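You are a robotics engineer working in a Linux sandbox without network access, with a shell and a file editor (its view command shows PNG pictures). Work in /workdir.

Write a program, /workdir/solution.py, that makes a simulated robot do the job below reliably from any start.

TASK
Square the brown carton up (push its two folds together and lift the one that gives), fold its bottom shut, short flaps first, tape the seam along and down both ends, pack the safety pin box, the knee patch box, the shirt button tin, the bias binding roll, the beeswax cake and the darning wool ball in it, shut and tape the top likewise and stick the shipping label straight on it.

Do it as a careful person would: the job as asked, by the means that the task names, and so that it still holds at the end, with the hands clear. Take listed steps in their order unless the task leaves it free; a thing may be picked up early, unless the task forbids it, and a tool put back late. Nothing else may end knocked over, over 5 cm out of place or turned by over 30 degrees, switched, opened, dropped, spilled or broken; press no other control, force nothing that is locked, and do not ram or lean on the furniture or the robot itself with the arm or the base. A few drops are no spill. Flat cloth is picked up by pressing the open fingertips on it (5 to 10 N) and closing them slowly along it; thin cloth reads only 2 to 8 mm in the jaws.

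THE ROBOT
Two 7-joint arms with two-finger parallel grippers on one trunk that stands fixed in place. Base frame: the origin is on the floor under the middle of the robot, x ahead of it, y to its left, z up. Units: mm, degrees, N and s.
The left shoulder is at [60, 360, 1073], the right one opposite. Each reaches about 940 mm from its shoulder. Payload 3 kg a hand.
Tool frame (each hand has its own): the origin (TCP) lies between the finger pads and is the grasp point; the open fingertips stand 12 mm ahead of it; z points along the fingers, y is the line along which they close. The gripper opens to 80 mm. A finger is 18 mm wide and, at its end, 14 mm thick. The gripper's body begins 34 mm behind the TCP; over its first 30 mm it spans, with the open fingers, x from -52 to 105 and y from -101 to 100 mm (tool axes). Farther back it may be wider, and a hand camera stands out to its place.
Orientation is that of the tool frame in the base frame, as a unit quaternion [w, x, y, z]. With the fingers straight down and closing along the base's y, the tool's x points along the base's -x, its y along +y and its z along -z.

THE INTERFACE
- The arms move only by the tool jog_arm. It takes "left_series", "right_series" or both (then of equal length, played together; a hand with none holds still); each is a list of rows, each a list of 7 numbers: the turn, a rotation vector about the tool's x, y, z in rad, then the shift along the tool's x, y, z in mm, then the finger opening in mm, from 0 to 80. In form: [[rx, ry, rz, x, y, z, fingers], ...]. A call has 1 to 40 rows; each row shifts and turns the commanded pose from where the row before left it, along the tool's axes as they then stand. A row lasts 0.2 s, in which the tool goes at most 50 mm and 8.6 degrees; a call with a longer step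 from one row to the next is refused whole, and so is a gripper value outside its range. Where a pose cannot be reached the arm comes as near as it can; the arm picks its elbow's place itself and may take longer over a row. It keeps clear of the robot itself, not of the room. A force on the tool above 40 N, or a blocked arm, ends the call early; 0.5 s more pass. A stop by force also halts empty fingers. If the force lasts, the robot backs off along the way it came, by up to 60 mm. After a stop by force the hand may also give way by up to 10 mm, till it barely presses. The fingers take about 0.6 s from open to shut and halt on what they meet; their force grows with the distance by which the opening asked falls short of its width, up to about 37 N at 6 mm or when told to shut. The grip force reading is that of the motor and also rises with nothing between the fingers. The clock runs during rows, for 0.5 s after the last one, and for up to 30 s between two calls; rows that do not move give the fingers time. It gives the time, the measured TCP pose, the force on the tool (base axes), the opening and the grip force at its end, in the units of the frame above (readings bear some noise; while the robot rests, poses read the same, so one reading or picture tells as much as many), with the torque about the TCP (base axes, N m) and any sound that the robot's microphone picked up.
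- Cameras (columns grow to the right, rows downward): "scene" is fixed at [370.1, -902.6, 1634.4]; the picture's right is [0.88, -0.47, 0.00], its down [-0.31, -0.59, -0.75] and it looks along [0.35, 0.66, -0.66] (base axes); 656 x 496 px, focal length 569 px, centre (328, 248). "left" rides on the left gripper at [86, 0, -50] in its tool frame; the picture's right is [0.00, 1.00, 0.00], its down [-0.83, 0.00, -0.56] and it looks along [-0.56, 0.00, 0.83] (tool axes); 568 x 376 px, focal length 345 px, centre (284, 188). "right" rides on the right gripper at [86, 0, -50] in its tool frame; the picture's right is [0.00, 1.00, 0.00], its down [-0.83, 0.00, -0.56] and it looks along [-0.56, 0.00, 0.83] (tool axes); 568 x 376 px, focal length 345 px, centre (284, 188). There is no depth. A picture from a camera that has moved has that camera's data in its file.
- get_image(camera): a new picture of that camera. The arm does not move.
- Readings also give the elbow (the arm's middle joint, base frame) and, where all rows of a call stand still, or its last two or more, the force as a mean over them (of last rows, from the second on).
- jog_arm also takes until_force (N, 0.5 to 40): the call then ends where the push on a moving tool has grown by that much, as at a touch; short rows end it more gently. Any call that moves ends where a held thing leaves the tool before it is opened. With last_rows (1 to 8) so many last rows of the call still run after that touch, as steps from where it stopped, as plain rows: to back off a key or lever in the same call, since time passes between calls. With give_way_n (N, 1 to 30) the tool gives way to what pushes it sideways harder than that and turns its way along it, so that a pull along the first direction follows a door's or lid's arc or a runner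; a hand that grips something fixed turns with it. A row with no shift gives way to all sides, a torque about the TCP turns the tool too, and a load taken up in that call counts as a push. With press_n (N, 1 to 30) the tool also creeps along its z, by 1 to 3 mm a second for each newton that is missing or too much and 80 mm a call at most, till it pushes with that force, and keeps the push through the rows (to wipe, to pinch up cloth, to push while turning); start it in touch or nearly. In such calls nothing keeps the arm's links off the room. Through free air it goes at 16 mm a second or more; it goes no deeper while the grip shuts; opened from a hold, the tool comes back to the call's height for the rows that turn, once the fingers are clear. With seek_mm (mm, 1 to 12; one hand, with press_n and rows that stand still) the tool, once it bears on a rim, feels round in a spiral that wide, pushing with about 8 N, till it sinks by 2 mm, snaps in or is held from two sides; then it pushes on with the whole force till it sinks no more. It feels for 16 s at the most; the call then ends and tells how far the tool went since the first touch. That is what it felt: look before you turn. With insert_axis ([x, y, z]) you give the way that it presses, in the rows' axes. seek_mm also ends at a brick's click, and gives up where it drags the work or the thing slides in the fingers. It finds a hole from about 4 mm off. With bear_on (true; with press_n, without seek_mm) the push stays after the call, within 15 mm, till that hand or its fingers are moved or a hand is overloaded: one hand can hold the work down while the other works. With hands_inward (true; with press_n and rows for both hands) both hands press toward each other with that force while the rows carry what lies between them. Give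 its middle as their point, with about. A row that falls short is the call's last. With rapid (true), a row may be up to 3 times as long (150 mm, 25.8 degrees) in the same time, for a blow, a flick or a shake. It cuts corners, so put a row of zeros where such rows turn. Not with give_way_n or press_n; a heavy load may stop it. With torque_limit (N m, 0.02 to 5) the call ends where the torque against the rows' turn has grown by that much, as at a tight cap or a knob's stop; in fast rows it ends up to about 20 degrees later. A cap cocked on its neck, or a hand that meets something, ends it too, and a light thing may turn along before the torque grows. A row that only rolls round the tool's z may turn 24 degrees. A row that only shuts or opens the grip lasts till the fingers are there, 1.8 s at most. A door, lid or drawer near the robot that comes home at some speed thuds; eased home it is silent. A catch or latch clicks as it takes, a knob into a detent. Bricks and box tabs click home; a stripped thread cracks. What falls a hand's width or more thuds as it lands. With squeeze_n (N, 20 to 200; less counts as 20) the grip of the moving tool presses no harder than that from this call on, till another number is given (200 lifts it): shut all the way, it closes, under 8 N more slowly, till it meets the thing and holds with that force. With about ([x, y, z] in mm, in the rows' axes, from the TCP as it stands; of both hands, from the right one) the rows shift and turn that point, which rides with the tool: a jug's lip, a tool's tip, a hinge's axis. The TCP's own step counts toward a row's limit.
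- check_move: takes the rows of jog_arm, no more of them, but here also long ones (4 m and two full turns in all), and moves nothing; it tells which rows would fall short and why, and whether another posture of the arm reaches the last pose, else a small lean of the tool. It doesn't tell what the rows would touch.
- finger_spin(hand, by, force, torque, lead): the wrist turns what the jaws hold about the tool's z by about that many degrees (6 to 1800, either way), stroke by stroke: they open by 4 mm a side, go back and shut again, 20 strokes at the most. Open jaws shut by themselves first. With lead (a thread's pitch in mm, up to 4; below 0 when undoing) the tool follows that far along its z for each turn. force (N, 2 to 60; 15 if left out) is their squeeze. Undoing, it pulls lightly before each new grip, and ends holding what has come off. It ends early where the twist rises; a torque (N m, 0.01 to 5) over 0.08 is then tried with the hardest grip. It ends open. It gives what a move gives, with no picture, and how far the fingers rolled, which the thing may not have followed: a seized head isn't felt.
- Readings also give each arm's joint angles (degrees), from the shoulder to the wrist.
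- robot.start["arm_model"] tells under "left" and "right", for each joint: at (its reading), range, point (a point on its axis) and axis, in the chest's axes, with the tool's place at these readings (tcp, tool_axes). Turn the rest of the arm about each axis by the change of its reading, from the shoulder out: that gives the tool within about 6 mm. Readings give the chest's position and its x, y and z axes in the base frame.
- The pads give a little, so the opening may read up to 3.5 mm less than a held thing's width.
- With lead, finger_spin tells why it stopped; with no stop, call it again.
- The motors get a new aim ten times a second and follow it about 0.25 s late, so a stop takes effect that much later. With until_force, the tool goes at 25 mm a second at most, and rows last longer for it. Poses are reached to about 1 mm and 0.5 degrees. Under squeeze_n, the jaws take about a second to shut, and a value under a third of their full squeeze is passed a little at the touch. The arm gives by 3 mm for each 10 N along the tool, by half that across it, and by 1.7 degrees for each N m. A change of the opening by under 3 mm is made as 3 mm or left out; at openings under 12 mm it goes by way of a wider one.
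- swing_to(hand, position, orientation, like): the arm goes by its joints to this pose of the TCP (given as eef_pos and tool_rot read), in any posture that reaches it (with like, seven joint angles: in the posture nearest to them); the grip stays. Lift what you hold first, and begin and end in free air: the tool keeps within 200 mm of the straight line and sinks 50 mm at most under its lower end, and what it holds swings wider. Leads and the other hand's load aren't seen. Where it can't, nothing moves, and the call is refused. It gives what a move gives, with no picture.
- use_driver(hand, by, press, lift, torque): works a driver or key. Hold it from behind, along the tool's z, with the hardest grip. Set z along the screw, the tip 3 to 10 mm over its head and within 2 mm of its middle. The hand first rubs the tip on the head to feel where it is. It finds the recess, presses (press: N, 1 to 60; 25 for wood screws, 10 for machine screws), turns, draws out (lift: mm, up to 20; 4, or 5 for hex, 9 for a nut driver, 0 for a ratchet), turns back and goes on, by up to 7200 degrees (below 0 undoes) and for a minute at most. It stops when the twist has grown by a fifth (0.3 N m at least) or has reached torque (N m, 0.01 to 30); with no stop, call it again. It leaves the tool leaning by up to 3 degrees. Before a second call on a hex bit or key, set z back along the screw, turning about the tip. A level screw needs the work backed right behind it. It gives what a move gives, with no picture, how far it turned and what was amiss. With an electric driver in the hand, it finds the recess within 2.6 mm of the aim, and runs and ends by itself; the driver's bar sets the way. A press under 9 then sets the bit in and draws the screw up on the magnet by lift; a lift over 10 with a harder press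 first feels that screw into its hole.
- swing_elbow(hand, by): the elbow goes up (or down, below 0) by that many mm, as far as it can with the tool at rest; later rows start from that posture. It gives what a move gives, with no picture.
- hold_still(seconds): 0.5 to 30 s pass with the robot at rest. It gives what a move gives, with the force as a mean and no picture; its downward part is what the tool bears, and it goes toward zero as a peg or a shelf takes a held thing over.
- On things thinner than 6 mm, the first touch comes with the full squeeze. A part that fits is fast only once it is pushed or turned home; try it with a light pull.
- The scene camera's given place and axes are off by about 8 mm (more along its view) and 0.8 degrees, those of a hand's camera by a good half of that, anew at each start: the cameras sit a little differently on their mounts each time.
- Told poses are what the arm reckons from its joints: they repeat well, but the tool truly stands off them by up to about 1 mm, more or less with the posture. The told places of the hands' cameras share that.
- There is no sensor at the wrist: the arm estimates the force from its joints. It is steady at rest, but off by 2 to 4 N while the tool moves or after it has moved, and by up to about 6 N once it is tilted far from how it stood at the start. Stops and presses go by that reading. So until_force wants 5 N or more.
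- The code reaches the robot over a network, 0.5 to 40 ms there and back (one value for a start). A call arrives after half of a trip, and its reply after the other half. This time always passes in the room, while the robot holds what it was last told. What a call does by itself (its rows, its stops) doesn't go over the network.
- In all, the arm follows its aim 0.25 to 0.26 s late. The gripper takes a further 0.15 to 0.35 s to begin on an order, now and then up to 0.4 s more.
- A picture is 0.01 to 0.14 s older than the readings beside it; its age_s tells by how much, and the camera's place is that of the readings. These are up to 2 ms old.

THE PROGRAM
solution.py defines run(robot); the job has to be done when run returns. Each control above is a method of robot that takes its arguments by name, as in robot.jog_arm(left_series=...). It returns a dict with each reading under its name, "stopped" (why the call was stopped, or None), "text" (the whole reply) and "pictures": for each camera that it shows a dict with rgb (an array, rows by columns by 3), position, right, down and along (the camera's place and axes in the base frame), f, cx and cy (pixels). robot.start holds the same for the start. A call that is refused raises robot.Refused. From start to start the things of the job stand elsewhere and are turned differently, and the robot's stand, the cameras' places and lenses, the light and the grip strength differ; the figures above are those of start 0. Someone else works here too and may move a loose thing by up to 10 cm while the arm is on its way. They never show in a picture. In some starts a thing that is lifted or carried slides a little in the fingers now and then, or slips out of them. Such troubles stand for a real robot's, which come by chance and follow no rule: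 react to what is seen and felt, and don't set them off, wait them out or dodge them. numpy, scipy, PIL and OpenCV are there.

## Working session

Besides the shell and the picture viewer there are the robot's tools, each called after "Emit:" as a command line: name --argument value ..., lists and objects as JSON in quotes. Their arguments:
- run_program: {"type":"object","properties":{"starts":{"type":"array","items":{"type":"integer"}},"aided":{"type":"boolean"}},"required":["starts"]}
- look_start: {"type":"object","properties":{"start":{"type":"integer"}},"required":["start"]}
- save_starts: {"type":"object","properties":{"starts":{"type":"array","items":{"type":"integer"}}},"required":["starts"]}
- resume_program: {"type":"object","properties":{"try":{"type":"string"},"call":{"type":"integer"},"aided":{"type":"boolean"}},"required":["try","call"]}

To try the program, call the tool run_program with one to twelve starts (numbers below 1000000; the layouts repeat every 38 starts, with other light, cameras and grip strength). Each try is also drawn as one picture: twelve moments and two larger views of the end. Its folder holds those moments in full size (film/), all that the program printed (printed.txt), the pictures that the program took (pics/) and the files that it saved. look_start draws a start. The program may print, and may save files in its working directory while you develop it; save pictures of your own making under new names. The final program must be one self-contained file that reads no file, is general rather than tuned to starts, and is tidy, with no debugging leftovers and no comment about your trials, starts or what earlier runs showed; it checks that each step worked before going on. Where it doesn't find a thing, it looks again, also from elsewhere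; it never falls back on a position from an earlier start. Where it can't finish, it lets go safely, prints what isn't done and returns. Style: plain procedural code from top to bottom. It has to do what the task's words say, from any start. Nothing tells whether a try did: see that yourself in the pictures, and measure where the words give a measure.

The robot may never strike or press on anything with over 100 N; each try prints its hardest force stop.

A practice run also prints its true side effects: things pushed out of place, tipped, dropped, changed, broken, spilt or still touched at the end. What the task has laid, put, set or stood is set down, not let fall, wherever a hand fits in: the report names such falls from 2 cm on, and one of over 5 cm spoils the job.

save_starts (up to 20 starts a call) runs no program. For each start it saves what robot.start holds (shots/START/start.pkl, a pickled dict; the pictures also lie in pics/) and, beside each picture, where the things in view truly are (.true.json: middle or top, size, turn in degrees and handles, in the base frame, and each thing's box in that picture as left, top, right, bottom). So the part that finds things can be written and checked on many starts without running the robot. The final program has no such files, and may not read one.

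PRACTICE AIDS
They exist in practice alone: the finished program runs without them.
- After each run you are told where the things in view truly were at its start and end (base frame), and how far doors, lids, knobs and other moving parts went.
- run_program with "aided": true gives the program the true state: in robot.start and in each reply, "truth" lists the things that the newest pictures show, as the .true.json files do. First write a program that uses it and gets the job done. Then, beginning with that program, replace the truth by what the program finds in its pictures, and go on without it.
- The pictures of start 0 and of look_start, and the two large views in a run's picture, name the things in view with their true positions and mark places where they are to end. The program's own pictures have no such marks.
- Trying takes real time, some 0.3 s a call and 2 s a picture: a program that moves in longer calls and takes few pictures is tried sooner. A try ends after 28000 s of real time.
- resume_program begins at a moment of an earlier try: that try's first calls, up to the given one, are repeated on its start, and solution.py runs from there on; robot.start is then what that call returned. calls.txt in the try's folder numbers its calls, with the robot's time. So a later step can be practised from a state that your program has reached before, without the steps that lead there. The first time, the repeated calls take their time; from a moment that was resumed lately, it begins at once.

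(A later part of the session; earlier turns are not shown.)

```bash
cd /workdir && cat src/d_job.py
```

```text
# ---------------------------------------------------------------- squaring the carton up

def clearance(points, place, low, high):
    """How far the nearest of the points lies outside a rectangle given in a place's axes."""
    local = (points - place[:2]) @ np.array(sides(place))[:, :2].T
    return np.maximum(low - local, local - high).max(axis=1).min()


def obstacles():
    """Points on the outlines of the tape gun and of the tray."""
    rim = [block(range(-150, 151, 10), (-100, 100), [0]), block((-150, 150), range(-100, 101, 10), [0])]
    return (np.vstack(placed([GUN_ROLL, GUN_ROLLER, GUN_HANDLE], state["tape gun"]))[:, :2],
            np.vstack(placed(rim, state["tray"]))[:, :2])


def working_place():
    """Where the carton stands between the tray and the tape gun while it is worked on."""
    gun, tray = obstacles()
    best_y = max(gun[:, 1].max() + 255, -10)
    places = [vec(x, y, np.interp(y, (-110, 50), (-4, 10))) for x in max(state["edge"] + 82, 600) + np.arange(0, 50, 10)
              for y in best_y - np.arange(0, 200, 5)]
    return max((place for place in places if clearance(tray, place, vec(-80, -115), vec(80, 115)) > 16),
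               key=lambda place: place[1] - place[0])


def packing_place(work):
    """Where the carton stands, turned across the left arm, while it is packed."""
    places = [vec(max(state["edge"] + 65, 600), y, 55) for y in work[1] - np.arange(0, 200, 5)]
    return next(place for place in places if clearance(obstacles()[1], place, vec(-105, -115), vec(105, 115)) > 16)


def make_room(flat):
    """Slides the flat carton to where a hand fits in beside each of its folds. Returns where it then lies."""
    gun, tray = obstacles()

    def free(place):
        return clearance(np.vstack([gun, tray]), place, vec(-121, -185), vec(121, 185))

    def merit(place):
        room = min(free(place) - 4, clearance(gun, place, vec(-105, -223), vec(105, 0)),
                   clearance(tray, place, vec(-36, 0), vec(36, 218)))
        return min(room, 14) + 2 * min(room, 4) - abs(place[0] - home) / 20 - abs(place[2]) / 6

    home = max(state["edge"] + 125, 660)
    goal = max((vec(x, y, yaw) for x in np.arange(state["edge"] + 100, 760, 20) for y in range(-260, 120, 5)
                for yaw in range(-30, 31, 5)), key=merit)
    if merit(flat) > merit(goal) - 4:
        return flat
    ways = [np.vstack([np.linspace(flat, via, 12), np.linspace(via, goal, 12)[1:]])
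            for via in ((flat + goal) / 2, vec(*goal[:2], flat[2]), vec(*flat[:2], goal[2]))]
    way = max(ways, key=lambda places: min(8, *map(free, places[1:])))

    def on_card(place, height):
        return put(TIP, spot(place, 0, 0, BENCH + 7 + height), lean(heading(place[2] - (flat[2] + goal[2]) / 2), 0), 80)

    swing("right", on_card(flat, 170))
    move(right=[on_card(flat, 15)])
    move(right=[on_card(flat, -3.5)], mm=5)
    move(right=[on_card(place, -3.5) for place in way[1:]], mm=12, deg=5)
    move(right=[on_card(goal, 15), on_card(goal, 170)], mm=25)
    return goal


def at_fixed_fold(flat, inward, height, degrees=8):
    return put(TIP_EDGE, spot(flat, 0, 185 - inward, BENCH + height), lean(-sides(flat)[1], degrees), 40)


def at_giving_fold(flat, inward, height):
    return put(TIP_EDGE, spot(flat, 0, inward - 185, BENCH + height), lean(sides(flat)[1], -6), 40)


def push_folds(flat):
    """Pushes the folds together, lifts the one that gives until the walls stand square, and eases off."""
    def opened(angle, squeeze=0):
        slide = np.interp(angle, (30, 75), (0, 120))
        return (at_fixed_fold(flat, slide, np.interp(angle, (30, 45), (2.8, 9)), np.interp(angle, (45, 80), (8, 28))),
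                at_giving_fold(flat, 148 - 150 * cos(angle) - slide + squeeze, 150 * sin(angle) - 7))

    move([at_fixed_fold(flat, -12, 40)], [at_giving_fold(flat, -12, 40)])
    move([at_fixed_fold(flat, -10, 2.8)], [at_giving_fold(flat, -10, 1)], mm=12)
    move([at_fixed_fold(flat, 2.5, 2.8)], [at_giving_fold(flat, 2.5, 1), at_giving_fold(flat, 2.5, 10.5)], mm=3)
    move([at_fixed_fold(flat, 9, 2.8)], [at_giving_fold(flat, 10, 10.5)], mm=2)
    move(*zip(opened(10, 8), opened(15, 4), opened(20, 1)), mm=4)
    move(*zip(*[opened(angle) for angle in (*range(25, 90, 5), *range(90, 39, -5))]), mm=10)
    move([opened(40)[0]], [opened(40, -25)[1]], mm=4)
    move([at_fixed_fold(flat, -15, 50), at_fixed_fold(flat, -15, 200)], [at_giving_fold(flat, -30, 130), at_giving_fold(flat, -30, 220)])


def square_up(flat):
    """Opens the flat carton into a sleeve. Returns where it lies and the angle that its walls keep."""
    for attempt in range(4):
        if attempt < 3:
            flat = make_room(flat)
        swing("right", at_giving_fold(flat, -15, 170))
        swing("left", at_fixed_fold(flat, -15, 170))
        seen, _ = find_carton(flat, "flat", HANDS)
        settled, flat = np.abs(seen - flat).max() < 8, seen
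        if settled or attempt == 3:
            push_folds(flat)
            flat, shear = find_carton(flat, "lying", HANDS)
            if shear > 24:
                return flat, shear
        park("left")
    raise Trouble("the carton did not open")


def flap_grip(place, tilt):
    """The right hand's orientation for a long flap that points at the robot, dipped by tilt."""
    across, along = sides(place)
    return axes(across * cos(tilt) - Z * sin(tilt), -along)


def pinch(hand, what):
    fingers(hand, 0, squeeze_n=200)
    need(1.5 < gap(hand) < 7, f"the fingers did not get {what}")


def stand_on_end(flat, shear, box):
    """Takes the lying sleeve by its upper bottom flap and stands it at the working place, bottom up."""
    across = sides(flat)[0]
    flap = spot(flat, -109, 75 - 75 * cos(shear), BENCH + 5 + 150 * sin(shear))
    end = spot(box, 154 * sin(shear) - 66, -75 * cos(shear), BENCH + 231)
    park("left")
    way = [(flap - across * 45 + Z * 20, flap_grip(flat, 32), 60), (flap + Z * 3, flap_grip(flat, 32)),
           (flap + Z * 60 + across * 10, flap_grip(flat, 45)), (flap + Z * 150 + across * 50, flap_grip(flat, 70)),
           (end + Z * 70, flap_grip(box, 95)), (end + Z * 20, flap_grip(box, 95))]
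    swing("right", (flap - across * 50 + Z * 150, flap_grip(flat, 50)), way)
    move(right=way[:1])
    move(right=way[1:2], mm=10)
    pinch("right", "the bottom flap")
    move(right=way[2:], mm=15, deg=4)
    move(right=[(end, flap_grip(box, 95))], mm=5)
    fingers("right", 30)
    move(right=[(end + Z * 100, flap_grip(box, 90))])


def on_near_flap(box, z, height=0.0):
    """The left hand's pose for pinching the long flap on the robot's side."""
    return spot(box, -77, 15, z + 64 + height), lean(-sides(box)[1], 0)


def take_near_flap(box, hinge):
    swing("left", on_near_flap(box, hinge, 100))
    move(left=[(*on_near_flap(box, hinge, 40), 44 if hinge == BOTTOM_HINGE else 64)])
    move(left=[on_near_flap(box, hinge)], mm=12)
    pinch("left", "the long flap")


def push_square(box, shear):
    """Swings the standing sleeve's right wall round to a right angle while the left hand holds the near wall."""
    across, along = sides(box)

    def at_wall(angle, off, height=55, degrees=0):
        wall = across * sin(angle) - along * cos(angle)
        outside = np.cross(wall, Z)
        return put(TIP, spot(box, -75, -110, BOTTOM_HINGE + height) + wall * 75 + outside * off, lean(-outside, degrees), 60)

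    swing("right", at_wall(shear, 45, 150))
    move(right=[at_wall(shear, 45), at_wall(shear, 25)])
    move(right=[at_wall(angle, 12) for angle in np.linspace(shear + 4, 90, 10)] + [at_wall(90, 10, 52, 30)], mm=8)


# ---------------------------------------------------------------- folding flaps

def on_flap(hinge, inward, angle, radius, R, opening, finger=TIP, card=3.5):
    """Fingertips against the outside of a flap that leans inward by an angle."""
    outside = Z * sin(angle) - inward * cos(angle)
    touch = hinge + (inward * sin(angle) + Z * cos(angle)) * radius + outside * (card + 9 * abs(R[:, 0] @ outside))
    return put(finger, touch, R, opening)


def behind_flap(hinge, inward, angle, radius, opening):
    """Leaning fingers outside a flap; one that is bent far out rests its edge on them."""
    if angle >= -35:
        return on_flap(hinge, inward, angle, radius, lean(inward, 35), opening)
    edge = hinge + (inward * sin(angle) + Z * cos(angle)) * 75 + (Z * sin(angle) - inward * cos(angle)) * 3.5
    return put((-9, 0, radius - 63), edge, lean(inward, 35), opening)


def astride_flap(hinge, inward, angle, radius, R):
    """Open fingers on both sides of a flap, the outer one pushing it inward with its pad."""
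    finger = TIP - R.T @ inward * 40
    if angle >= 0:
        return on_flap(hinge, inward, angle, radius, R, 80, finger)
    return put(finger - vec(0, 0, 15), hinge + inward * (75 * sin(angle) - 3.5) + Z * 75 * cos(angle), R, 80)


def bear_down(hand, newtons):
    """Lowers a hand until it presses with that force."""
    for _ in range(14):
        missing = newtons - force(hand)[2]
        if missing < 1.5:
            return
        move(**{hand: [shifted(aim(hand), -Z * min(missing / 3.5, 4))]})
    raise Trouble("the hand found nothing to hold down")


def fold_shut(box, hinge, splay):
    """Folds the short flaps and then the long ones. The left hand begins on the near flap and ends holding the seam down."""
    across, along = sides(box)

    def at(a, b, h):
        return spot(box, b, a, hinge + h)

    def on_right_flap(a, h):
        return put(TIP, at(a, 0, h), lean(along, 47), 60)

    def on_near_end(angle, back=0):
        fold = turn(along, angle)
        return at(0, -75.25, 4) + fold @ (Z * 56 - along * (97 + back) - across * 1.75), fold @ lean(along, 70)

    def on_far_flap(angle, a=0):
        return astride_flap(at(a, 75.25, 4), -across, angle, 60, lean(-along, 24))

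    def on_seam(h, opening):
        return put(TIP, at(70, -7, h), lean(-along, 20), opening)

    move(right=[behind_flap(at(-110, 0, 0), along, angle, 55, 60) for angle in range(-splay, 6, 5)]
         + [on_right_flap(-95, 48), on_right_flap(-91, 30), on_right_flap(-88, 9)], mm=6)
    fingers("left", 30)
    way = [astride_flap(at(110, 42, 0), -along, angle, 60 + max(0, angle) / 10, lean(-across, 5))
           for angle in (-splay - 10, *range(-splay, 91, 5))]
    move(left=[at_height(aim("left"), hinge + 115), at_height(way[0], hinge + 115), way[0]])
    move(left=way[1:], mm=6)

    move(right=[on_right_flap(-100, 20), on_right_flap(-150, 40)], mm=10)
    move(right=[(*on_near_end(-8, 45), 50), on_near_end(-8)], mm=15)
    pinch("right", "the near long flap")
    move(right=[on_near_end(angle) for angle in range(-5, 61, 5)], mm=8, deg=5)
    move(left=[(at(50, 30, 105), turn(across, -15) @ aim("left")[1])], mm=15)
    move(left=[at_height(on_far_flap(-20), hinge + 108), on_far_flap(-20)])
    move(left=[on_far_flap(angle) for angle in (*range(-10, 51, 10), 60)] + [on_far_flap(60, 70), on_seam(41, 52)], mm=7)
    fingers("right", 14)
    move(right=[on_near_end(60, 50), (at(-300, -50, 170), lean(along, 20), 80)], mm=20)
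    move(left=[on_seam(18, 40), on_seam(4, 36)], mm=4)
    bear_down("left", 14)


def splay_flaps(box, outward, reach, hinge, degrees):
    """Bends a pair of opposite flaps far outward, so that they stay out of the way."""
    def inside(hand, angle):
        out = outward * SIDE[hand]
        R = lean(-out, np.interp(angle, (60, 120), (20, 0)))
        return on_flap(spot(box, 0, 0, hinge) + out * reach, out, angle, 58, R, 40, card=0)

    for hand in ("right", "left"):
        swing(hand, at_height(inside(hand, -10), 1130), [inside(hand, -10), inside(hand, degrees)], -15)
    move(*[[at_height(inside(hand, -10), 1075), inside(hand, -10)] for hand in HANDS], mm=18)
    angles = [*range(0, degrees, 10), *range(degrees, degrees // 2 - 11, -10)]
    move(*[[inside(hand, angle) for angle in angles] for hand in HANDS], mm=8, deg=4)
    move(*[[at_height(aim(hand), 1130)] for hand in HANDS])


def raise_long_flaps(box):
    """Bends the splayed long flaps back until they stand nearly upright."""
    def outside(hand, angle, off=0):
        out = sides(box)[0] * SIDE[hand]
        return shifted(behind_flap(spot(box, 0, 0, TOP_HINGE + 4) + out * 75.25, -out, angle, 60, 40), out * off)

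    for hand in ("right", "left"):
        swing(hand, at_height(outside(hand, -80, 25), 1100))
    move(*[[outside(hand, -80, 25)] for hand in HANDS], mm=20)
    move(*[[outside(hand, angle) for angle in (*range(-80, 20, 10), *range(20, -31, -10))] for hand in HANDS], mm=9)
    move(*[[at_height(aim(hand), 1130)] for hand in HANDS])


# ---------------------------------------------------------------- turning the carton

def drag_round(box, goal, lift):
    """Turns the upright carton on the bench by its near long flap, which the left hand then still holds."""
    park("right")
    take_near_flap(box, TOP_HINGE)
    move(left=[on_near_flap(place, TOP_HINGE, lift) for place in np.linspace(box, goal, 9)] + [on_near_flap(goal, TOP_HINGE)],
         mm=10, deg=4)


def tip_over(box, goal):
    """Clamps the taped carton between both hands and lays it on its side, the open end toward the robot."""
    def on_end(hand, place, roll, off, b, z):
        out = sides(place)[1] * SIDE[hand]
        return put(TIP, spot(place, b, 0, z) + out * (113.5 + off), turn(sides(place)[1], roll) @ axes(-out, -Z), 30)

    def both(*stages, **options):
        move(*[[on_end(hand, *stage) for stage in stages] for hand in HANDS], **options)

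    for hand in ("right", "left"):
        swing(hand, on_end(hand, box, 125, 40, -48, 1150), [on_end(hand, box, 125, 0, -48, 1016), on_end(hand, goal, 215, 0, 69, 1007)], -10)
    both((box, 125, 40, -48, 1100), (box, 125, 20, -48, 1016))
    both((box, 125, -7, -48, 1016), mm=3)
    both((box, 125, -7, -48, 1066), mm=10)
    both(*[(box + (goal - box) * k, 125 + 90 * k, -7, 117 * k - 48, 1066) for k in np.linspace(0, 1, 10)[1:]], deg=5)
    both((goal, 215, -7, 69, 1007), mm=8)
    both((goal, 215, 20, 69, 1007), mm=5)
    both((goal, 215, 40, 69, 1150))
    return vec(*spot(goal, 54, 0, 0)[:2], goal[2])


def set_upright(side, box):
    """Takes the carton that lies on its side by the upper long flap and stands it at the working place."""
    across = sides(side)[0]
    flap, end = spot(side, -100, 0, BENCH + 155.5), spot(box, 77, 0, BENCH + 149)
    park("left")
    way = [(flap - across * 60, flap_grip(side, 0), 50), (flap, flap_grip(side, 0)),
           (flap + Z * 40 + across * 20, flap_grip(side, 10)), (flap + Z * 70 + across * 70, flap_grip(side, 45)),
           (end + Z * 32, flap_grip(box, 93))]
    swing("right", (flap - across * 70 + Z * 110, flap_grip(side, 35)), way)
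    move(right=way[:1])
    move(right=way[1:2], mm=12)
    pinch("right", "the top flap")
    move(right=way[2:], mm=15, deg=4)
    move(right=[(end, flap_grip(box, 90))], mm=5)
    fingers("right", 30)
    move(right=[(end + Z * 45, flap_grip(box, 90)), (end + Z * 100 - across * 60, flap_grip(box, 90))])


# ---------------------------------------------------------------- taping

GUN_CARRIED = (vec(600, -430, 1250), axes(heading(-45), Z))


def on_handle(gun, height=0.0):
    return spot(gun, -45, -18, BENCH + 43.5 + height), lean(heading(gun[2]), 0)


def take_gun():
    swing("right", on_handle(state["tape gun"], 190))
    find_again("tape gun", "right")
    move(right=[(*on_handle(state["tape gun"], 70), 50)])
    move(right=[on_handle(state["tape gun"])], mm=15)
    fingers("right", 0, squeeze_n=200)
    need(18 < gap("right") < 26, "the fingers did not get the tape gun")
    state["holding"] = "gun"
    move(right=[on_handle(state["tape gun"], 30), on_handle(state["tape gun"], 220)], mm=25)


def put_gun_back():
    move(right=[GUN_CARRIED, on_handle(state["tape gun"], 220)], deg=6)
    move(right=[on_handle(state["tape gun"], 20)], mm=25)
    move(right=[on_handle(state["tape gun"])], mm=5)
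    fingers("right", 50)
    state["holding"] = None
    move(right=[on_handle(state["tape gun"], 250)])


def tape_seam(box, top):
    """Runs the tape up the right wall, along the seam and down the left wall. The left hand begins on the seam."""
    across, along = sides(box)

    def roller(a, h, pitch):
        return put(ROLLER, spot(box, 0, a, top + h), axes(across, along * cos(pitch) + Z * sin(pitch)))

    def anchor(h):
        return put(TIP_EDGE, spot(box, 0, 15, top + h), lean(across, 0), 20)

    take_gun()
    move(right=[GUN_CARRIED, roller(-200, 40, 80)], deg=6)
    move(right=[roller(-165, 0, 85), roller(-150, -48, 85)], mm=25)
    move(right=[roller(-128, -48, 85)], mm=6)
    move(right=[roller(-120, -48, 85)], mm=3)
    move(right=[roller(-120, 0, 85)] + [roller(-110.5 - 10 * cos(t), 3 + 10 * sin(t), 85) for t in (30, 60, 90)]
         + [roller(-80, 12.5, 80)], mm=5)
    need(heard("rip"), "the tape did not take on the right wall")

    crossing = [(vec(560, 500, top + 230), lean(X, 25)), (spot(box, -30, 250, top + 230), lean(X, 25)),
                (spot(box, -20, 40, top + 190), lean(X, 25)), anchor(70)]
    move(left=[shifted(aim("left"), Z * 40)], mm=10)
    move(left=[(crossing[0][0], aim("left")[1])])
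    swing("left", crossing[0], crossing[1:] + [anchor(0)], -30)
    move(right=[roller(-60, 12, 70), roller(0, 11, 55), roller(100, 10, 35)], mm=10)
    need(heard("rip"), "the tape did not run along the seam")

    move(right=[roller(108, 10, 0)], deg=4)
    move(left=crossing[1:] + [anchor(20)])
    move(left=[anchor(1)], mm=5)
    bear_down("left", 14)
    move(right=[roller(112.5 + 13 * sin(t), 12 * cos(t) - 1, 0) for t in (0, 30, 60, 90)] + [roller(120, -4, 2)], mm=3)
    move(right=[roller(120, -52, 20)], mm=4)
    need(heard("rip"), "the tape did not take on the left wall")
    move(right=[roller(123, -52, 20)], mm=3)
    move(left=[anchor(20)], mm=8)
    move(left=crossing[::-1])
    for pitch in range(36, 73, 6):
        move(right=[roller(123, -52, pitch)], deg=2)
        if heard("snap"):
            break
    need(heard("snap"), "the tape was not cut")
    move(right=[roller(140, -52, 40), roller(145, 0, 35)], mm=8)
    move(right=[roller(140, 60, 35), roller(0, 70, 50), roller(-170, 70, 70)])
    put_gun_back()


# ---------------------------------------------------------------- packing

def item_grip(name, place):
    """The level direction and the lean with which the left hand takes an item, and the item's width that way."""
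    grips = []
    for offset, width in ITEMS[name]["grips"]:
        toward = heading(place[2] + offset)
        for degrees in (23, 26, 29, 32, 35):
            wrist = spot(place, 0, 0, TRAY_FLOOR + 20) - lean(toward, degrees)[:, 2] * 207
            excess = max(0, np.linalg.norm(wrist - SHOULDER["left"]) - 780)
            twist = wrap(yaw_of(toward) - yaw_of(wrist - SHOULDER["left"]))
            grips.append((excess + degrees + width / 2 + abs(twist + 20) / 9 + 2 * max(0, twist + 5), degrees, width, toward))
    return min(grips, key=lambda grip: grip[0])[1:]


def pack(box):
    """Sets the items down in the carton in two stacks, one on each side of its middle line."""
    across, along = sides(box)
    level = {1: BENCH + 3.5, -1: BENCH + 3.5}
    park("right")
    for name, item in ITEMS.items():
        side, held_at = item["stack"], min(item["height"] - 3, 22)

        def on_item(place, height):
            point = spot(place, 0, 0, TRAY_FLOOR + held_at + height) - toward * max(0, height - 50) * 0.6
            return point, lean(toward, degrees, 1), min(width + 20, 80)

        def in_carton(z):
            return spot(box, 35 * side, 0, z) + along * max(0, z - 1065), lean(across * side, degrees, 1)

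        place = state[name]
        degrees, width, toward = item_grip(name, place)
        swing("left", on_item(place, 210), [on_item(place, 0)])
        place = find_again(name, "left")
        degrees, width, toward = item_grip(name, place)
        move(left=[on_item(place, 50)])
        move(left=[on_item(place, 0)], mm=15)
        fingers("left", 0, squeeze_n=20)
        need(abs(gap("left") - width) < 9, f"the fingers did not get the {name}")
        move(left=[on_item(place, 50)[:2], on_item(place, 220)[:2]], mm=25)
        swing("left", in_carton(1135), [in_carton(1065), in_carton(900)])
        move(left=[in_carton(1065), in_carton(level[side] + held_at + 16)], mm=25)
        move(left=[in_carton(level[side] + held_at - 1)], mm=5, until_force=6)
        fingers("left", min(width + 10, 80))
        move(left=[in_carton(1065), in_carton(1135)], mm=20)
        level[side] += item["height"]


# ---------------------------------------------------------------- labelling

def label_grip(toward, tilt):
    """The pads dip by tilt along the label, and the fingers come in at a slant from its right."""
    return axes(toward * cos(tilt) - Z * sin(tilt), np.cross(Z, toward)) @ turn(Y, 35)


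def take_label():
    """Pinches the label's overhanging end and peels it off the feeder."""
    swing("right", viewpoint(spot(state["label"], 0, 0, LABEL_LEVEL), 260, lean(heading(state["label"][2]), 20, 1)))
    label = find_again("label", "right")

    def at_end(inward, height, tilt=38):
        return spot(label, inward - 57, 0, LABEL_LEVEL + height), label_grip(heading(label[2]), tilt)

    swing("right", at_end(-30, 130, 50), [at_end(-25, 14), at_end(-10, 50, 30)])
    move(right=[(*at_end(-25, 14), 36)], mm=20)
    move(right=[at_end(6, 7)], mm=6)
    fingers("right", 0, squeeze_n=200)
    need(0.2 < gap("right") < 3, "the fingers did not get the label")
    move(right=[at_end(6, 20)], mm=4)
    move(right=[at_end(-10, 50, 30)], mm=6)
    move(right=[at_end(0, 200, 45)], mm=20)


def stick_label(box):
    """Lays the label along the top, holds its far end with the left hand, lets go and presses it on."""
    along = sides(box)[1]

    def holding(a, h, tilt):
        return spot(box, 0, a, TOP + h), label_grip(along, tilt)

    def pressing(a, h):
        return put(TIP_EDGE, spot(box, 0, a, TOP + h), lean(-along, 25), 30)

    swing("right", holding(-60, 160, 35), [holding(-15, 85, 35), holding(-42, 34, 58)])
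    move(right=[holding(-20, 120, 35)], mm=20)
    move(right=[holding(-15, 85, 35), holding(-30, 58, 45), holding(-42, 34, 58)], mm=6)
    swing("left", pressing(110, 170))
    move(left=[pressing(48, 60), pressing(48, 8)])
    move(left=[pressing(48, -2.5)], mm=3)
    fingers("right", 16)
    move(right=[holding(-75, 34, 58)], mm=4)
    move(right=[holding(-130, 60, 58), shifted(holding(-250, 170, 58), -sides(box)[0] * 80)], mm=20)
    move(left=[pressing(a, h) for a in (48, 20, -8, -32, -50) for h in (8, -2.5, 8)], mm=5)
    move(left=[pressing(0, 60), pressing(100, 200)])


# ---------------------------------------------------------------- the job

def find_things():
    state["box"] = survey()
    state["work"] = working_place()


def open_sleeve():
    flat, shear = square_up(state["box"])
    stand_on_end(flat, shear, state["work"])


def fold_bottom():
    box, shear = look_at_carton(state["work"], "sleeve", HANDS)
    park("right")
    take_near_flap(box, BOTTOM_HINGE)
    push_square(box, shear)
    fold_shut(box, BOTTOM_HINGE, 5)
    state["box"], _ = look_at_carton(box, "bottom up", ["right"])


def tape_bottom():
    tape_seam(state["box"], BOTTOM)


def turn_over():
    box, _ = look_at_carton(state["box"], "bottom up", HANDS)
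    side, _ = look_at_carton(tip_over(box, state["work"]), "on its side", HANDS)
    state["box"] = vec(max(state["edge"] + 55, 600), *state["work"][1:])
    set_upright(side, state["box"])


def open_top():
    box, _ = look_at_carton(state["box"], "open", HANDS)
    splay_flaps(box, sides(box)[1], 110, TOP_HINGE, 100)
    state["flaps"][1::2] = -45
    box, _ = look_at_carton(box, "open", HANDS)
    turned = packing_place(state["work"])
    drag_round(box, turned, 8)
    fingers("left", 30)
    move(left=[at_height(aim("left"), 1130)])
    box, _ = look_at_carton(turned, "open", HANDS)
    splay_flaps(box, sides(box)[0], 75.25, TOP_HINGE + 4, 150)
    state["flaps"][::2] = -70
    state["box"], _ = look_at_carton(box, "open", HANDS)


def pack_items():
    pack(state["box"])


def fold_top():
    box, _ = look_at_carton(state["box"], "open", HANDS)
    raise_long_flaps(box)
    state["flaps"][::2] = -10
    box, _ = look_at_carton(box, "open", HANDS)
    drag_round(box, state["work"], 1)
    box, _ = look_at_carton(state["work"], "open", ["right"])
    start = shifted(behind_flap(spot(box, 0, -110, TOP_HINGE), sides(box)[1], -60, 55, 60), -sides(box)[1] * 20)
    swing("right", at_height(start, 1130))
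    move(right=[start])
    fold_shut(box, TOP_HINGE, 55)
    state["box"], _ = look_at_carton(box, "shut", ["right"])


def tape_top():
    tape_seam(state["box"], TOP)


def label_top():
    box, _ = look_at_carton(state["box"], "shut", HANDS)
    park("left")
    take_label()
    stick_label(box)
    look_at_carton(box, "shut", HANDS)
    for hand in HANDS:
        park(hand)


STEPS = [("finding the things", find_things), ("squaring the carton up", open_sleeve), ("folding the bottom", fold_bottom),
         ("taping the bottom", tape_bottom), ("turning the carton over", turn_over), ("opening the top", open_top),
         ("packing", pack_items), ("folding the top", fold_top), ("taping the top", tape_top), ("labelling", label_top)]
```

```bash
cd /workdir && cat src/b_vision.py src/c_find.py src/dev_log.py src/dev_run.py; cat lg.sh; ls runs | tr '\n' ' '; ls dev | tr '\n' ' '
```

```text
# ---------------------------------------------------------------- shapes, as lists of convex parts

def block(xs, ys, zs):
    return np.array([(x, y, z) for x in xs for y in ys for z in zs], float)


def prism(x, y, radii, zs, corners=24):
    return np.array([(x + r * sin(a), y + r * cos(a), z) for r, z in zip(radii, zs) for a in np.arange(corners) * 360 / corners])


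def placed(parts, place):
    """Takes parts from a thing's own axes, with heights over the bench, into the room."""
    return [part @ turn(Z, place[2]).T + vec(place[0], place[1], BENCH) for part in parts]


def carton_parts(form, shear, flaps):
    """The carton's twelve panels. The flaps at the end that is worked on lean in by their angles: near, right, far, left."""
    side = vec(sin(shear), -cos(shear), 0) * 150.5
    corners = [vec(-75.25, 110, 0), vec(-75.25, -110, 0)]
    corners += [corner + side for corner in corners[::-1]]
    other_end = 0 if form in ("flat", "lying", "sleeve", "bottom up") else 90
    parts = []
    for i, angle in enumerate(flaps):
        a, b = corners[i], corners[(i + 1) % 4]
        run, half = unit(b - a), (46, 42)[i % 2]
        outside = np.cross(run, Z)
        parts.append([end + Z * z + outside * t for end in (a, b) for z in (-half, half) for t in (0, 3.5)])
        for up, bend in ((Z, angle), (-Z, other_end)):
            length, face = up * cos(bend) - outside * sin(bend), outside * cos(bend) + up * sin(bend)
            parts.append([end + up * half + length * r + face * t for end in (a + run * 2.5, b - run * 2.5)
                          for r in (0, 75) for t in (0, 3.5)])
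    parts = np.array(parts)
    if form in ("flat", "lying"):
        return parts[..., ::-1] * (-1, 1, 1) + (0, 75, 78.75)
    if form == "on its side":
        return parts[..., ::-1] * (-1, 1, 1) + (0, 0, 78.75)
    return parts + Z * (121 if other_end == 0 else 49.5)


GUN_ROLL, GUN_ROLLER = prism(36.6, 9.1, (54.8, 54.8), (5, 54)), prism(140.2, -50, (13, 13), (5, 53), 12)
GUN_FRAME = np.vstack([block([127], [-44], (5, 54)), block([70], [52], (5, 54)), block([0], [-39], (0, 5)), block([135], [-49], (0, 5))])
GUN_HANDLE = block((-154, -94, -34), (-29, -7), (11, 47))
THINGS = {   # colour, parts, and the angle after which the thing looks the same again
    "safety pin box": ("red", [block((-31, 31), (-22, 22), (5, 27))], 180),
    "knee patch box": ("green", [block((-33, 33), (-24, 24), (5, 31))], 180),
    "shirt button tin": ("blue", [prism(0, 0, (23.5, 25), (5, 29))], 1),
    "bias binding roll": ("pink", [prism(0, 0, (24, 24.5), (5, 33))], 1),
    "beeswax cake": ("yellow", [prism(0, 0, (24.5, 20.7), (5, 27), 6)], 60),
    "darning wool ball": ("grey", [prism(0, 0, (20, 26.5, 26.5, 20), (5, 15, 27, 37))], 1),
    "tray": ("brown", [block((-150, 150), (-100, 100), (0, 14))], 180),
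    "tape gun": ("brown or black", [GUN_ROLL, GUN_ROLLER, GUN_FRAME], 360),
    "label": ("white", [block((-57, 57), (-38, 38), (75, 75.2))], 180),
    "flat carton": ("brown", [block((-121, 121), (-185, 185), (0, 10))], 180),
}


# ---------------------------------------------------------------- seeing

def photo(hand):
    """A picture from a hand's camera, with a mask for each colour that matters."""
    view = {key: np.asarray(value) for key, value in state["robot"].get_image(camera=hand)["pictures"][hand].items()}
    return coloured({**view, "hand": hand}, gap(hand))


def coloured(view, opening):
    smooth = cv2.GaussianBlur(view["rgb"].astype(np.float32) / 255, (0, 0), 0.7)
    hue, strength, light = cv2.split(cv2.cvtColor(smooth, cv2.COLOR_RGB2HSV))
    hue = (hue + 60) % 360 - 60
    rows, columns = np.indices(hue.shape)
    clear = (rows < 268) | (np.abs(columns - view["cx"]) < opening * 1.7 - 40)

    def tint(low, high, least):
        return (hue > low) & (hue < high) & (strength > least)

    def solid(mask):
        return ndimage.binary_fill_holes(cv2.morphologyEx(mask.astype(np.uint8), cv2.MORPH_CLOSE, np.ones((5, 5))))

    bench = tint(135, 205, 0.09) & clear
    bench_hue, bench_light = (np.median(hue[bench]), np.median(light[bench])) if bench.sum() > 2000 else (170, 0.6)
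    light /= bench_light
    brown, dark, white = tint(0, 75, 0.12), (light < 0.45) & clear, solid((strength < 0.15) & (light > 0.95))
    feeder = ndimage.binary_erosion((light < 0.72) & (strength < 0.28) & clear, iterations=3)
    masks = {"bench": bench, "brown": brown, "dark": dark, "brown or black": brown | dark,
             "red": solid(tint(-8, 14, 0.28)), "pink": solid(tint(-55, 10, 0.13) & (strength < 0.55)),
             "green": solid(ndimage.binary_opening(tint(75, bench_hue - 25, 0.13), np.ones((3, 3)))), "blue": solid(tint(205, 250, 0.3)),
             "yellow": solid(tint(33, 62, 0.64 - (hue - 35) / 60)), "grey": (strength < 0.22) & (light < 1.1),
             "white": ndimage.binary_propagation(white & ndimage.binary_dilation(feeder, iterations=8), mask=white)}
    return {**view, "clear": clear, "masks": {name: mask & clear for name, mask in masks.items()}}


def project(view, points, mount=None):
    """Pixels of points in the room. mount is how far the camera is shifted (mm) and turned (degrees) on its hand."""
    mount = state["mount"][view["hand"]] if mount is None else mount
    seen = (points - view["position"]) @ np.column_stack([view["right"], view["down"], view["along"]]) - mount[:3]
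    seen = seen - np.cross(np.radians(mount[3:]), seen)
    return seen[..., :2] / np.maximum(seen[..., 2:], 20) * view["f"] + (view["cx"] - 0.5, view["cy"] - 0.5)


def read(mask, pixels):
    return ndimage.map_coordinates(mask.astype(np.float32), [pixels[..., 1], pixels[..., 0]], order=1)


def top_view(views, colour, height):
    """A map of the bench at a height: 1 where the pictures show the colour, -1 where they show another, else 0."""
    cells = np.dstack([*np.meshgrid(MAP_X, MAP_Y, indexing="ij"), np.full((len(MAP_X), len(MAP_Y)), BENCH + height)])
    pixels = [project(view, cells) for view in views]
    seen = sum(read(view["clear"], at) for view, at in zip(views, pixels))
    shown = sum(read(view["masks"][colour], at) for view, at in zip(views, pixels))
    return ((2 * shown - seen) / np.maximum(seen, 1)).astype(np.float32)


def likely_places(name, views, near, within):
    """Three places near a point at which a thing's footprint fits its colour, with none of that colour round it."""
    colour, parts, period = THINGS[name]
    chart = top_view(views, colour, parts[0][:, 2].max() - 4)
    half = int(np.linalg.norm(np.vstack(parts)[:, :2], axis=1).max() / CELL) + 6
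    yaws, fits = np.arange(0, period, 6), []
    for yaw in yaws:
        inside = np.zeros((2 * half + 1,) * 2, np.uint8)
        for part in placed(parts, (0, 0, yaw)):
            cv2.fillConvexPoly(inside, cv2.convexHull(np.round(part[:, 1::-1] / CELL + half).astype(np.int32)), 1)
        rim = inside - cv2.erode(inside, np.ones((7, 7)))
        around = cv2.dilate(inside, np.ones((7, 7))) - inside
        pattern = (rim / rim.sum() - around / around.sum()).astype(np.float32)
        fits.append(cv2.filter2D(chart, -1, pattern, borderType=cv2.BORDER_CONSTANT))
    best, places = np.max(fits, axis=0), []
    best[np.hypot(MAP_X[:, None] - near[0], MAP_Y - near[1]) > within] = -9
    for _ in range(3):
        i, j = np.unravel_index(best.argmax(), best.shape)
        places.append(vec(MAP_X[i], MAP_Y[j], yaws[np.argmax([fit[i, j] for fit in fits])]))
        best[np.hypot(MAP_X[:, None] - MAP_X[i], MAP_Y - MAP_Y[j]) < 35] = -9
    return places


def silhouette(view, parts):
    """Points on the outline that the parts make in a picture, as weights of their corners, and the outward normals."""
    pixels = [project(view, part) for part in parts]
    cover = np.zeros(view["clear"].shape, np.uint8)
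    first, edges = 0, []
    for corners in pixels:
        hull = cv2.convexHull(corners.astype(np.float32), returnPoints=False).ravel()
        cv2.fillConvexPoly(cover, np.round(corners[hull] * 16).astype(np.int32), 1, shift=4)
        for a, b in zip(hull, np.roll(hull, -1)):
            step = corners[b] - corners[a]
            count = min(100, round(np.linalg.norm(step) / 5))
            edges += [(first + a, first + b, (k + 0.5) / count, *unit(vec(step[1], -step[0]))) for k in range(count)]
        first += len(corners)
    edges = np.array(edges).reshape(-1, 5)
    weights = np.zeros((len(edges), first))
    for end, share in ((0, 1 - edges[:, 2]), (1, edges[:, 2])):
        weights[np.arange(len(edges)), edges[:, end].astype(int)] = share
    points, normals = project(view, weights @ np.vstack(parts)), edges[:, 3:]
    keep = (read(cover, points + 2.5 * normals) < 0.1) & (read(view["clear"], points) > 0.9)
    return weights[keep], normals[keep], points[keep]


def edge_offsets(view, colour, points, normals, reach):
    """How far along each normal the picture passes from the colour to its background; NaN where it does not."""
    steps = np.arange(-reach - 2, reach + 2.1, 0.5)
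    pixels = points[:, None] + normals[:, None] * steps[:, None]
    inside = read(view["masks"][colour], pixels)
    outside = read(view["masks"]["bench"] if "brown" in colour else view["clear"] & ~view["masks"][colour], pixels)
    border = (outside[:, 4:-5] < 0.5) & (outside[:, 5:-4] >= 0.5) & (inside[:, :-9] > 0.5) & (outside[:, 9:] > 0.5)
    offsets = np.where(border, steps[4:-5] + 0.25, 1e3)
    nearest = offsets[np.arange(len(points)), np.abs(offsets).argmin(axis=1)]
    return np.where(nearest < 1e3, nearest, np.nan)


def fit_shape(shape, colour, guess, spread, views, calibrate=False):
    """Adjusts a shape's numbers till its outline lies on the pictures' edges. Returns them and the share that then does.

    With calibrate, the cameras' mounts are adjusted along with them."""
    count = len(guess)
    start = np.r_[guess, 0, np.zeros(12 * calibrate)]
    spread = np.r_[spread, 0.5, np.tile([3, 3, 3, 0.35, 0.35, 0.35], 2 * calibrate)]
    x = start
    for reach in (30, 20, 12, 6, 3, 3):
        parts, targets, total, close = shape(x[:count]), [], 0, 0
        for view in views:
            weights, normals, points = silhouette(view, parts)
            offsets = edge_offsets(view, colour, points, normals, reach)
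            found = np.isfinite(offsets)
            targets.append((view, weights[found], normals[found], points[found] + normals[found] * offsets[found, None]))
            near = np.abs(offsets - x[count]) < 2
            plain = sum(read(view["masks"]["bench"], points + normals * off) for off in (-4, 4)) > 0.5
            total, close = total + np.sum(near | plain | ("brown" not in colour)), close + near.sum()

        def misses(numbers):
            corners = np.vstack(shape(numbers[:count]))
            mounts = dict(zip(HANDS, numbers[count + 1:].reshape(-1, 6)))
            return np.concatenate([np.sum((project(view, weights @ corners, mounts.get(view["hand"])) - target) * normals, axis=1)
                                   + numbers[count] for view, weights, normals, target in targets])

        for _ in range(3):
            miss = misses(x)
            slope = np.column_stack([(misses(x + step) - miss) * 100 for step in np.diag(spread) / 100])
            trust = 0.25 / (1 + (miss / (reach / 3)) ** 2)
            x = x - spread * np.linalg.solve(slope.T * trust @ slope + np.eye(len(x)), slope.T @ (trust * miss) + (x - start) / spread)
        if calibrate:
            state["mount"] = dict(zip(HANDS, x[count + 1:].reshape(2, 6)))
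    return x[:count], close / max(total, 20)


def find_in(name, views, near, within):
    """A thing's place near a point as these pictures show it, or None."""
    colour, parts, period = THINGS[name]
    fits = [fit_shape(lambda x: placed(parts, x), colour, guess, (10, 10, 8 if period > 1 else 0.01), views)
            for guess in likely_places(name, views, near, within)]
    place, share = max(fits, key=lambda fit: fit[1])
    state["share"] = sorted([round(float(fit[1]), 2) for fit in fits])[::-1]
    return vec(*place[:2], wrap(place[2], period)) if share > 0.55 else None


# ---------------------------------------------------------------- finding things

def look_down(hand, x, y):
    swing(hand, viewpoint(vec(np.clip(x, 520, 780), y, BENCH), 480, lean(X, 34, 1)))
    return photo(hand)


def search(name, hand, near, within):
    """Looks for a thing from several places above the bench."""
    for dx, dy in ((0, 0), (-120, 0), (120, 0), (0, 150), (0, -150)):
        place = find_in(name, [look_down(hand, near[0] + dx, near[1] + dy)], near, within)
        if place is not None:
            return place
    raise Trouble(f"the {name} was not found")


def find_again(name, hand):
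    """Looks at a thing from where the hand is, and from above if it is not seen there."""
    place = find_in(name, [photo(hand)], state[name], 125)
    state[name] = search(name, hand, state[name], 200) if place is None else place
    return state[name]


def bench_edge(views):
    """How far ahead the bench begins."""
    chart = top_view(views, "bench", 0)
    share = (chart > 0).sum(axis=1) / np.maximum((chart != 0).sum(axis=1), 60)
    return MAP_X[np.convolve(share, np.repeat((1, -1), 10), "same")[MAP_X < 660].argmax()]


def slots_first(flat, views):
    """The flat carton's place, turned so that the slots in its upper layer lie left of its middle."""
    def darkness(y):
        lines = [placed([block((*range(-110, -54, 5), *range(55, 111, 5)), [y + off], [11])], flat)[0] for off in range(-8, 9)]
        return max(sum(read(view["masks"]["dark"], project(view, line)).sum() for view in views) for line in lines)

    return vec(*flat[:2], wrap(flat[2] + (0 if darkness(35) > darkness(-35) else 180)))


def survey():
    """Finds everything on the bench, and how each camera sits on its hand. Returns the flat carton's place."""
    views = []
    for hand, y in (("right", -420), ("left", 290)):
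        views += [look_down(hand, x, y) for x in (760, 560)]
        park(hand)

    def locate(name, hand, near, within):
        state[name] = find_in(name, views[:4], near, within)
        if state[name] is None:
            state[name] = search(name, hand, near, within)
            park(hand)
        return state[name]

    flat = locate("flat carton", "left", (640, -50), 350)
    for hand in HANDS:
        for R in (lean(X, 34, 1), lean(-Y * SIDE[hand], 10), lean(X, 0)):
            swing(hand, viewpoint(spot(flat, 0, 0, BENCH), 420, R))
            views.append(photo(hand))
        park(hand)
    flat, _, share = fit_carton(slots_first(flat, views[4:]), "flat", views[4:], calibrate=True)
    need(share > 0.5, "the flat carton was not made out")
    state["edge"] = bench_edge(views)
    locate("tape gun", "right", (660, -370), 300)
    locate("label", "right", (600, -530), 300)
    tray = locate("tray", "left", (700, 280), 350)
    for name in ITEMS:
        locate(name, "left", tray, 170)
    return flat


def fit_carton(place, form, views, calibrate=False):
    """The carton's place and its walls' angle, and the share of its outline that fits. Open flaps' angles are kept."""
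    shear, give = {"flat": (2, 0.5), "lying": (32, 12), "sleeve": (32, 12)}.get(form, (90, 2))
    flaps, flap_give = {"open": (state["flaps"], 15), "bottom up": (88, 4), "shut": (88, 4)}.get(form, (0, 3))
    x, share = fit_shape(lambda x: placed(carton_parts(form, x[3], x[4:]), x), "brown", np.r_[place, shear, np.zeros(4) + flaps],
                         (12, 12, 6, give, *[flap_give] * 4), views, calibrate)
    if form == "open" and share > 0.6:
        state["flaps"] = x[4:]
    return x[:3], x[3], share


def find_carton(guess, form, hands):
    """Looks at the carton from where the hands are. Returns its place and its walls' angle."""
    views = [photo(hand) for hand in hands]
    place, shear, share = fit_carton(guess, form, views)
    if share < 0.8:
        others = [fit_carton(guess + (dx, dy, 0), form, views) for dx in range(-90, 91, 45) for dy in range(-90, 91, 45)]
        place, shear, share = fit_carton(max(others, key=lambda fit: fit[2])[0], form, views)
    need(share > 0.4, f"the carton was not found {form}")
    return place, shear


def look_at_carton(guess, form, hands):
    """Looks at the standing carton from the corners on the robot's side."""
    middle = spot(guess, 0, -60 if form == "sleeve" else 0, BENCH + (100 if form in ("sleeve", "bottom up") else 50))
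    for hand in hands[::-1]:
        swing(hand, viewpoint(middle, 430, lean(heading(-50 * SIDE[hand]), 10)))
    return find_carton(guess, form, hands)

# ======== dev only
import pickle, os
def log(*a):
    with open("log.txt", "a") as f: print(*a, file=f)
DEV = {"n": 0, "views": [], "truth": {}, "marks": {}}
def _truth(r):
    t = r.get("truth") or []
    if isinstance(t, dict): t = t.get("things", t)
    return {x["name"]: x for x in t}
def _carton(T):
    c = T.get("brown carton"); s = f" C{[round(v) for v in c['centre']]}/{c['yaw']:.0f}/{c['tilt']} " if c else " "
    for n, t in sorted(T.items()):
        if "now" in t and "carton" in n and 3 < abs(t["now"]) and abs(t["now"] - 90) > 3: s += "".join(w[0] for w in n.split()[2:]).upper().replace("F", "F") + ("k" if "back" in n else "") + f"={t['now']:.0f} "
    return s
class Spy:
    def __init__(self, robot): self.r = robot; self.start = robot.start; self.Refused = robot.Refused; DEV["truth"].update(_truth(robot.start))
    def __getattr__(self, name):
        def call(**kw):
            import sys
            f = sys._getframe(1); who = []
            while f:
                if f.f_code.co_name not in ("move", "swing", "fingers", "photo", "<lambda>", "<listcomp>"): who.append(f"{f.f_code.co_name}:{f.f_lineno}")
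                f = f.f_back
            try: r = getattr(self.r, name)(**kw)
            except self.Refused as err:
                log(f"[{DEV['n']}] {who[0]} {name} REFUSED {str(err)[:300]}"); raise
            DEV["n"] += 1; T = _truth(r); DEV["truth"].update(T); DEV["last"] = T
            if name == "get_image":
                pic = dict(r["pictures"][kw["camera"]]); pic["png"] = cv2.imencode(".png", np.asarray(pic.pop("rgb"))[..., ::-1])[1].tobytes()
                rd = {k: v for k, v in r.items() if k not in ("pictures", "truth")}
                os.makedirs("views", exist_ok=True)
                pickle.dump(dict(pic=pic, hand=kw["camera"], truth=T, known=dict(DEV["truth"]), reading=rd, who=who[:4], n=DEV["n"]), open(f"views/{DEV['n']:03d}.pkl", "wb"))
                log(f"[{DEV['n']}] {who[0]} photo {kw['camera']}" + _carton(T)); return r
            if name == "check_move": return r
            s = f"[{DEV['n']}] {who[0]} {name[:3]} t={r['time_s']:.0f}"
            for h in HANDS:
                p = r[h + "_eef_pos"]; F = r[h + "_ft_force"]
                if h + "_series" in kw or kw.get("hand") == h or np.linalg.norm(F) > 5.5:
                    s += f" |{h[0]} {p[0]:.0f},{p[1]:.0f},{p[2]:.1f} F={F[0]:.1f},{F[1]:.1f},{F[2]:.1f} g={r[h + '_finger_gap']}"
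            if name == "swing_to": s += " q=" + ",".join(f"{v:.0f}" for v in r[kw["hand"] + "_joint angles"])
            for l in r["text"].split("\n"):
                k = l.split(":")[0]
                if not (k.startswith(("left_", "right_", "chest", "time_s", "stops so far")) or "joints allow" in k): s += " <" + l[:200].split("; the commanded pose")[0] + ">"
            log(s + (_carton(T) if T else "")); return r
        return call
def run(robot):
    import base64, time
    robot = Spy(robot); first = 0
    if RESUME:
        first, saved, DEV["n"], DEV["truth"] = pickle.loads(base64.b64decode(RESUME))
        state.update(saved, robot=robot, reading=robot.start); state["aim"] = saved["aim"]
    else: begin(robot)
    try:
        for i, (what, step) in enumerate(STEPS):
            if i < first or i > LAST: continue
            pickle.dump((i, {k: v for k, v in state.items() if k not in ("robot", "reading")}, DEV["n"], DEV["truth"]), open(f"step{i}.pkl", "wb"))
            log(f"==== {i} {what} call {DEV['n']} cpu {time.process_time():.0f}", np.round(state.get("box", 0), 1)); step()
        print("ALL DONE")
    except (Trouble, robot.Refused) as t:
        import traceback; log("TROUBLE", t, [f"{f.name}:{f.lineno}" for f in traceback.extract_tb(t.__traceback__)][1:-1]); print("TROUBLE in", what, t)
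        for c in ("scene", "left", "right"): robot.get_image(camera=c)
    pickle.dump(DEV["truth"], open("truth.pkl", "wb"))
_fit_carton = fit_carton
def fit_carton(place, form, views, calibrate=False):
    import sys
    out = _fit_carton(place, form, views, calibrate)
    if "dx" not in sys._getframe(1).f_locals: log("   fit", form, np.round(place, 1), "->", np.round(out[0], 1), f"shear {out[1]:.1f} share {out[2]:.2f}", np.round(state["flaps"]) if form == "open" else "")
    return out
_find_in = find_in
def find_in(name, views, near, within):
    out = _find_in(name, views, near, within); t = DEV["truth"].get({"tray": "order tray", "tape gun": "teal tape gun", "label": "shipping label"}.get(name, name))
    log("   find", name, None if out is None else np.round(out, 1), state["share"], "true", t and (t["centre"], t["yaw"])); return out
#!/bin/bash
# usage: lg.sh [k] [width] [first call] [last call]
cd /workdir; d=$(ls -d runs/* | sort -V | tail -${1:-1} | head -1); echo $d $(date +%H:%M)
awk -v a=${3:-0} -v b=${4:-99999} '{ if (match($0, /^\[[0-9]+\]/)) n = substr($0, 2, RLENGTH - 2) + 0; if (n >= a && n <= b) print }' $d/log.txt | sed 's/ jog t=/ /; s/ swi t=/ SW /' | cut -c1-${2:-200}; tail -3 $d/printed.txt
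003_start2 004_start7 005_start2 006_start2 007_start8 008_start8 009_start8 010_start8 011_start8 012_start8 013_start8 014_start8 015_start8 016_start8 017_start8 018_start8 019_start8 020_start8 021_start8 022_start8 023_start8 024_start8 025_start8 026_start8 027_start8 028_start8 029_start8 030_start8 031_start8 032_start8 033_start8 034_start8 035_start8 036_start8 037_start8 038_start8 039_start8 040_start8 041_start8 042_start8 043_start8 044_start8 045_start8 046_start8 047_start8 048_start8 049_start8 050_start8 051_start8 052_start8 053_start8 054_start8 055_start8 056_start8 057_start8 058_start8 059_start8 060_start8 061_start8 062_start8 063_start8 064_start8 065_start0 065_start1 066_start10 066_start11 066_start12 066_start13 066_start2 066_start3 066_start4 066_start5 066_start6 066_start7 066_start8 066_start9 067_start8 068_start8 069_start8 070_start8 071_start8 __pycache__ caps.py colours.py cross.py cross2.py cross3.py cross4.py cross5.py dry.py e1.py e10.py e11.py e12.py e13.py e14.py e15.py e16.py e17.py e18.py e19.py e2.py e20.py e21.py e22.py e23.py e24.py e25.py e26.py e27.py e28.py e29.py e3.py e30.py e31.py e32.py e33.py e34.py e35.py e36.py e37.py e38.py e39.py e4.py e40.py e41.py e42.py e43.py e44.py e45.py e46.py e47.py e5.py e6.py e7.py e8.py e9.py edges.pkl elb.py fit0.py gapcalc.py kin.py lanes.py layouts.py lib0.py lib1.py mkedges.py mont.py plan_view.py post.py reach.py sw1.py th.py track.py tv.py views.py vis.py 
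```

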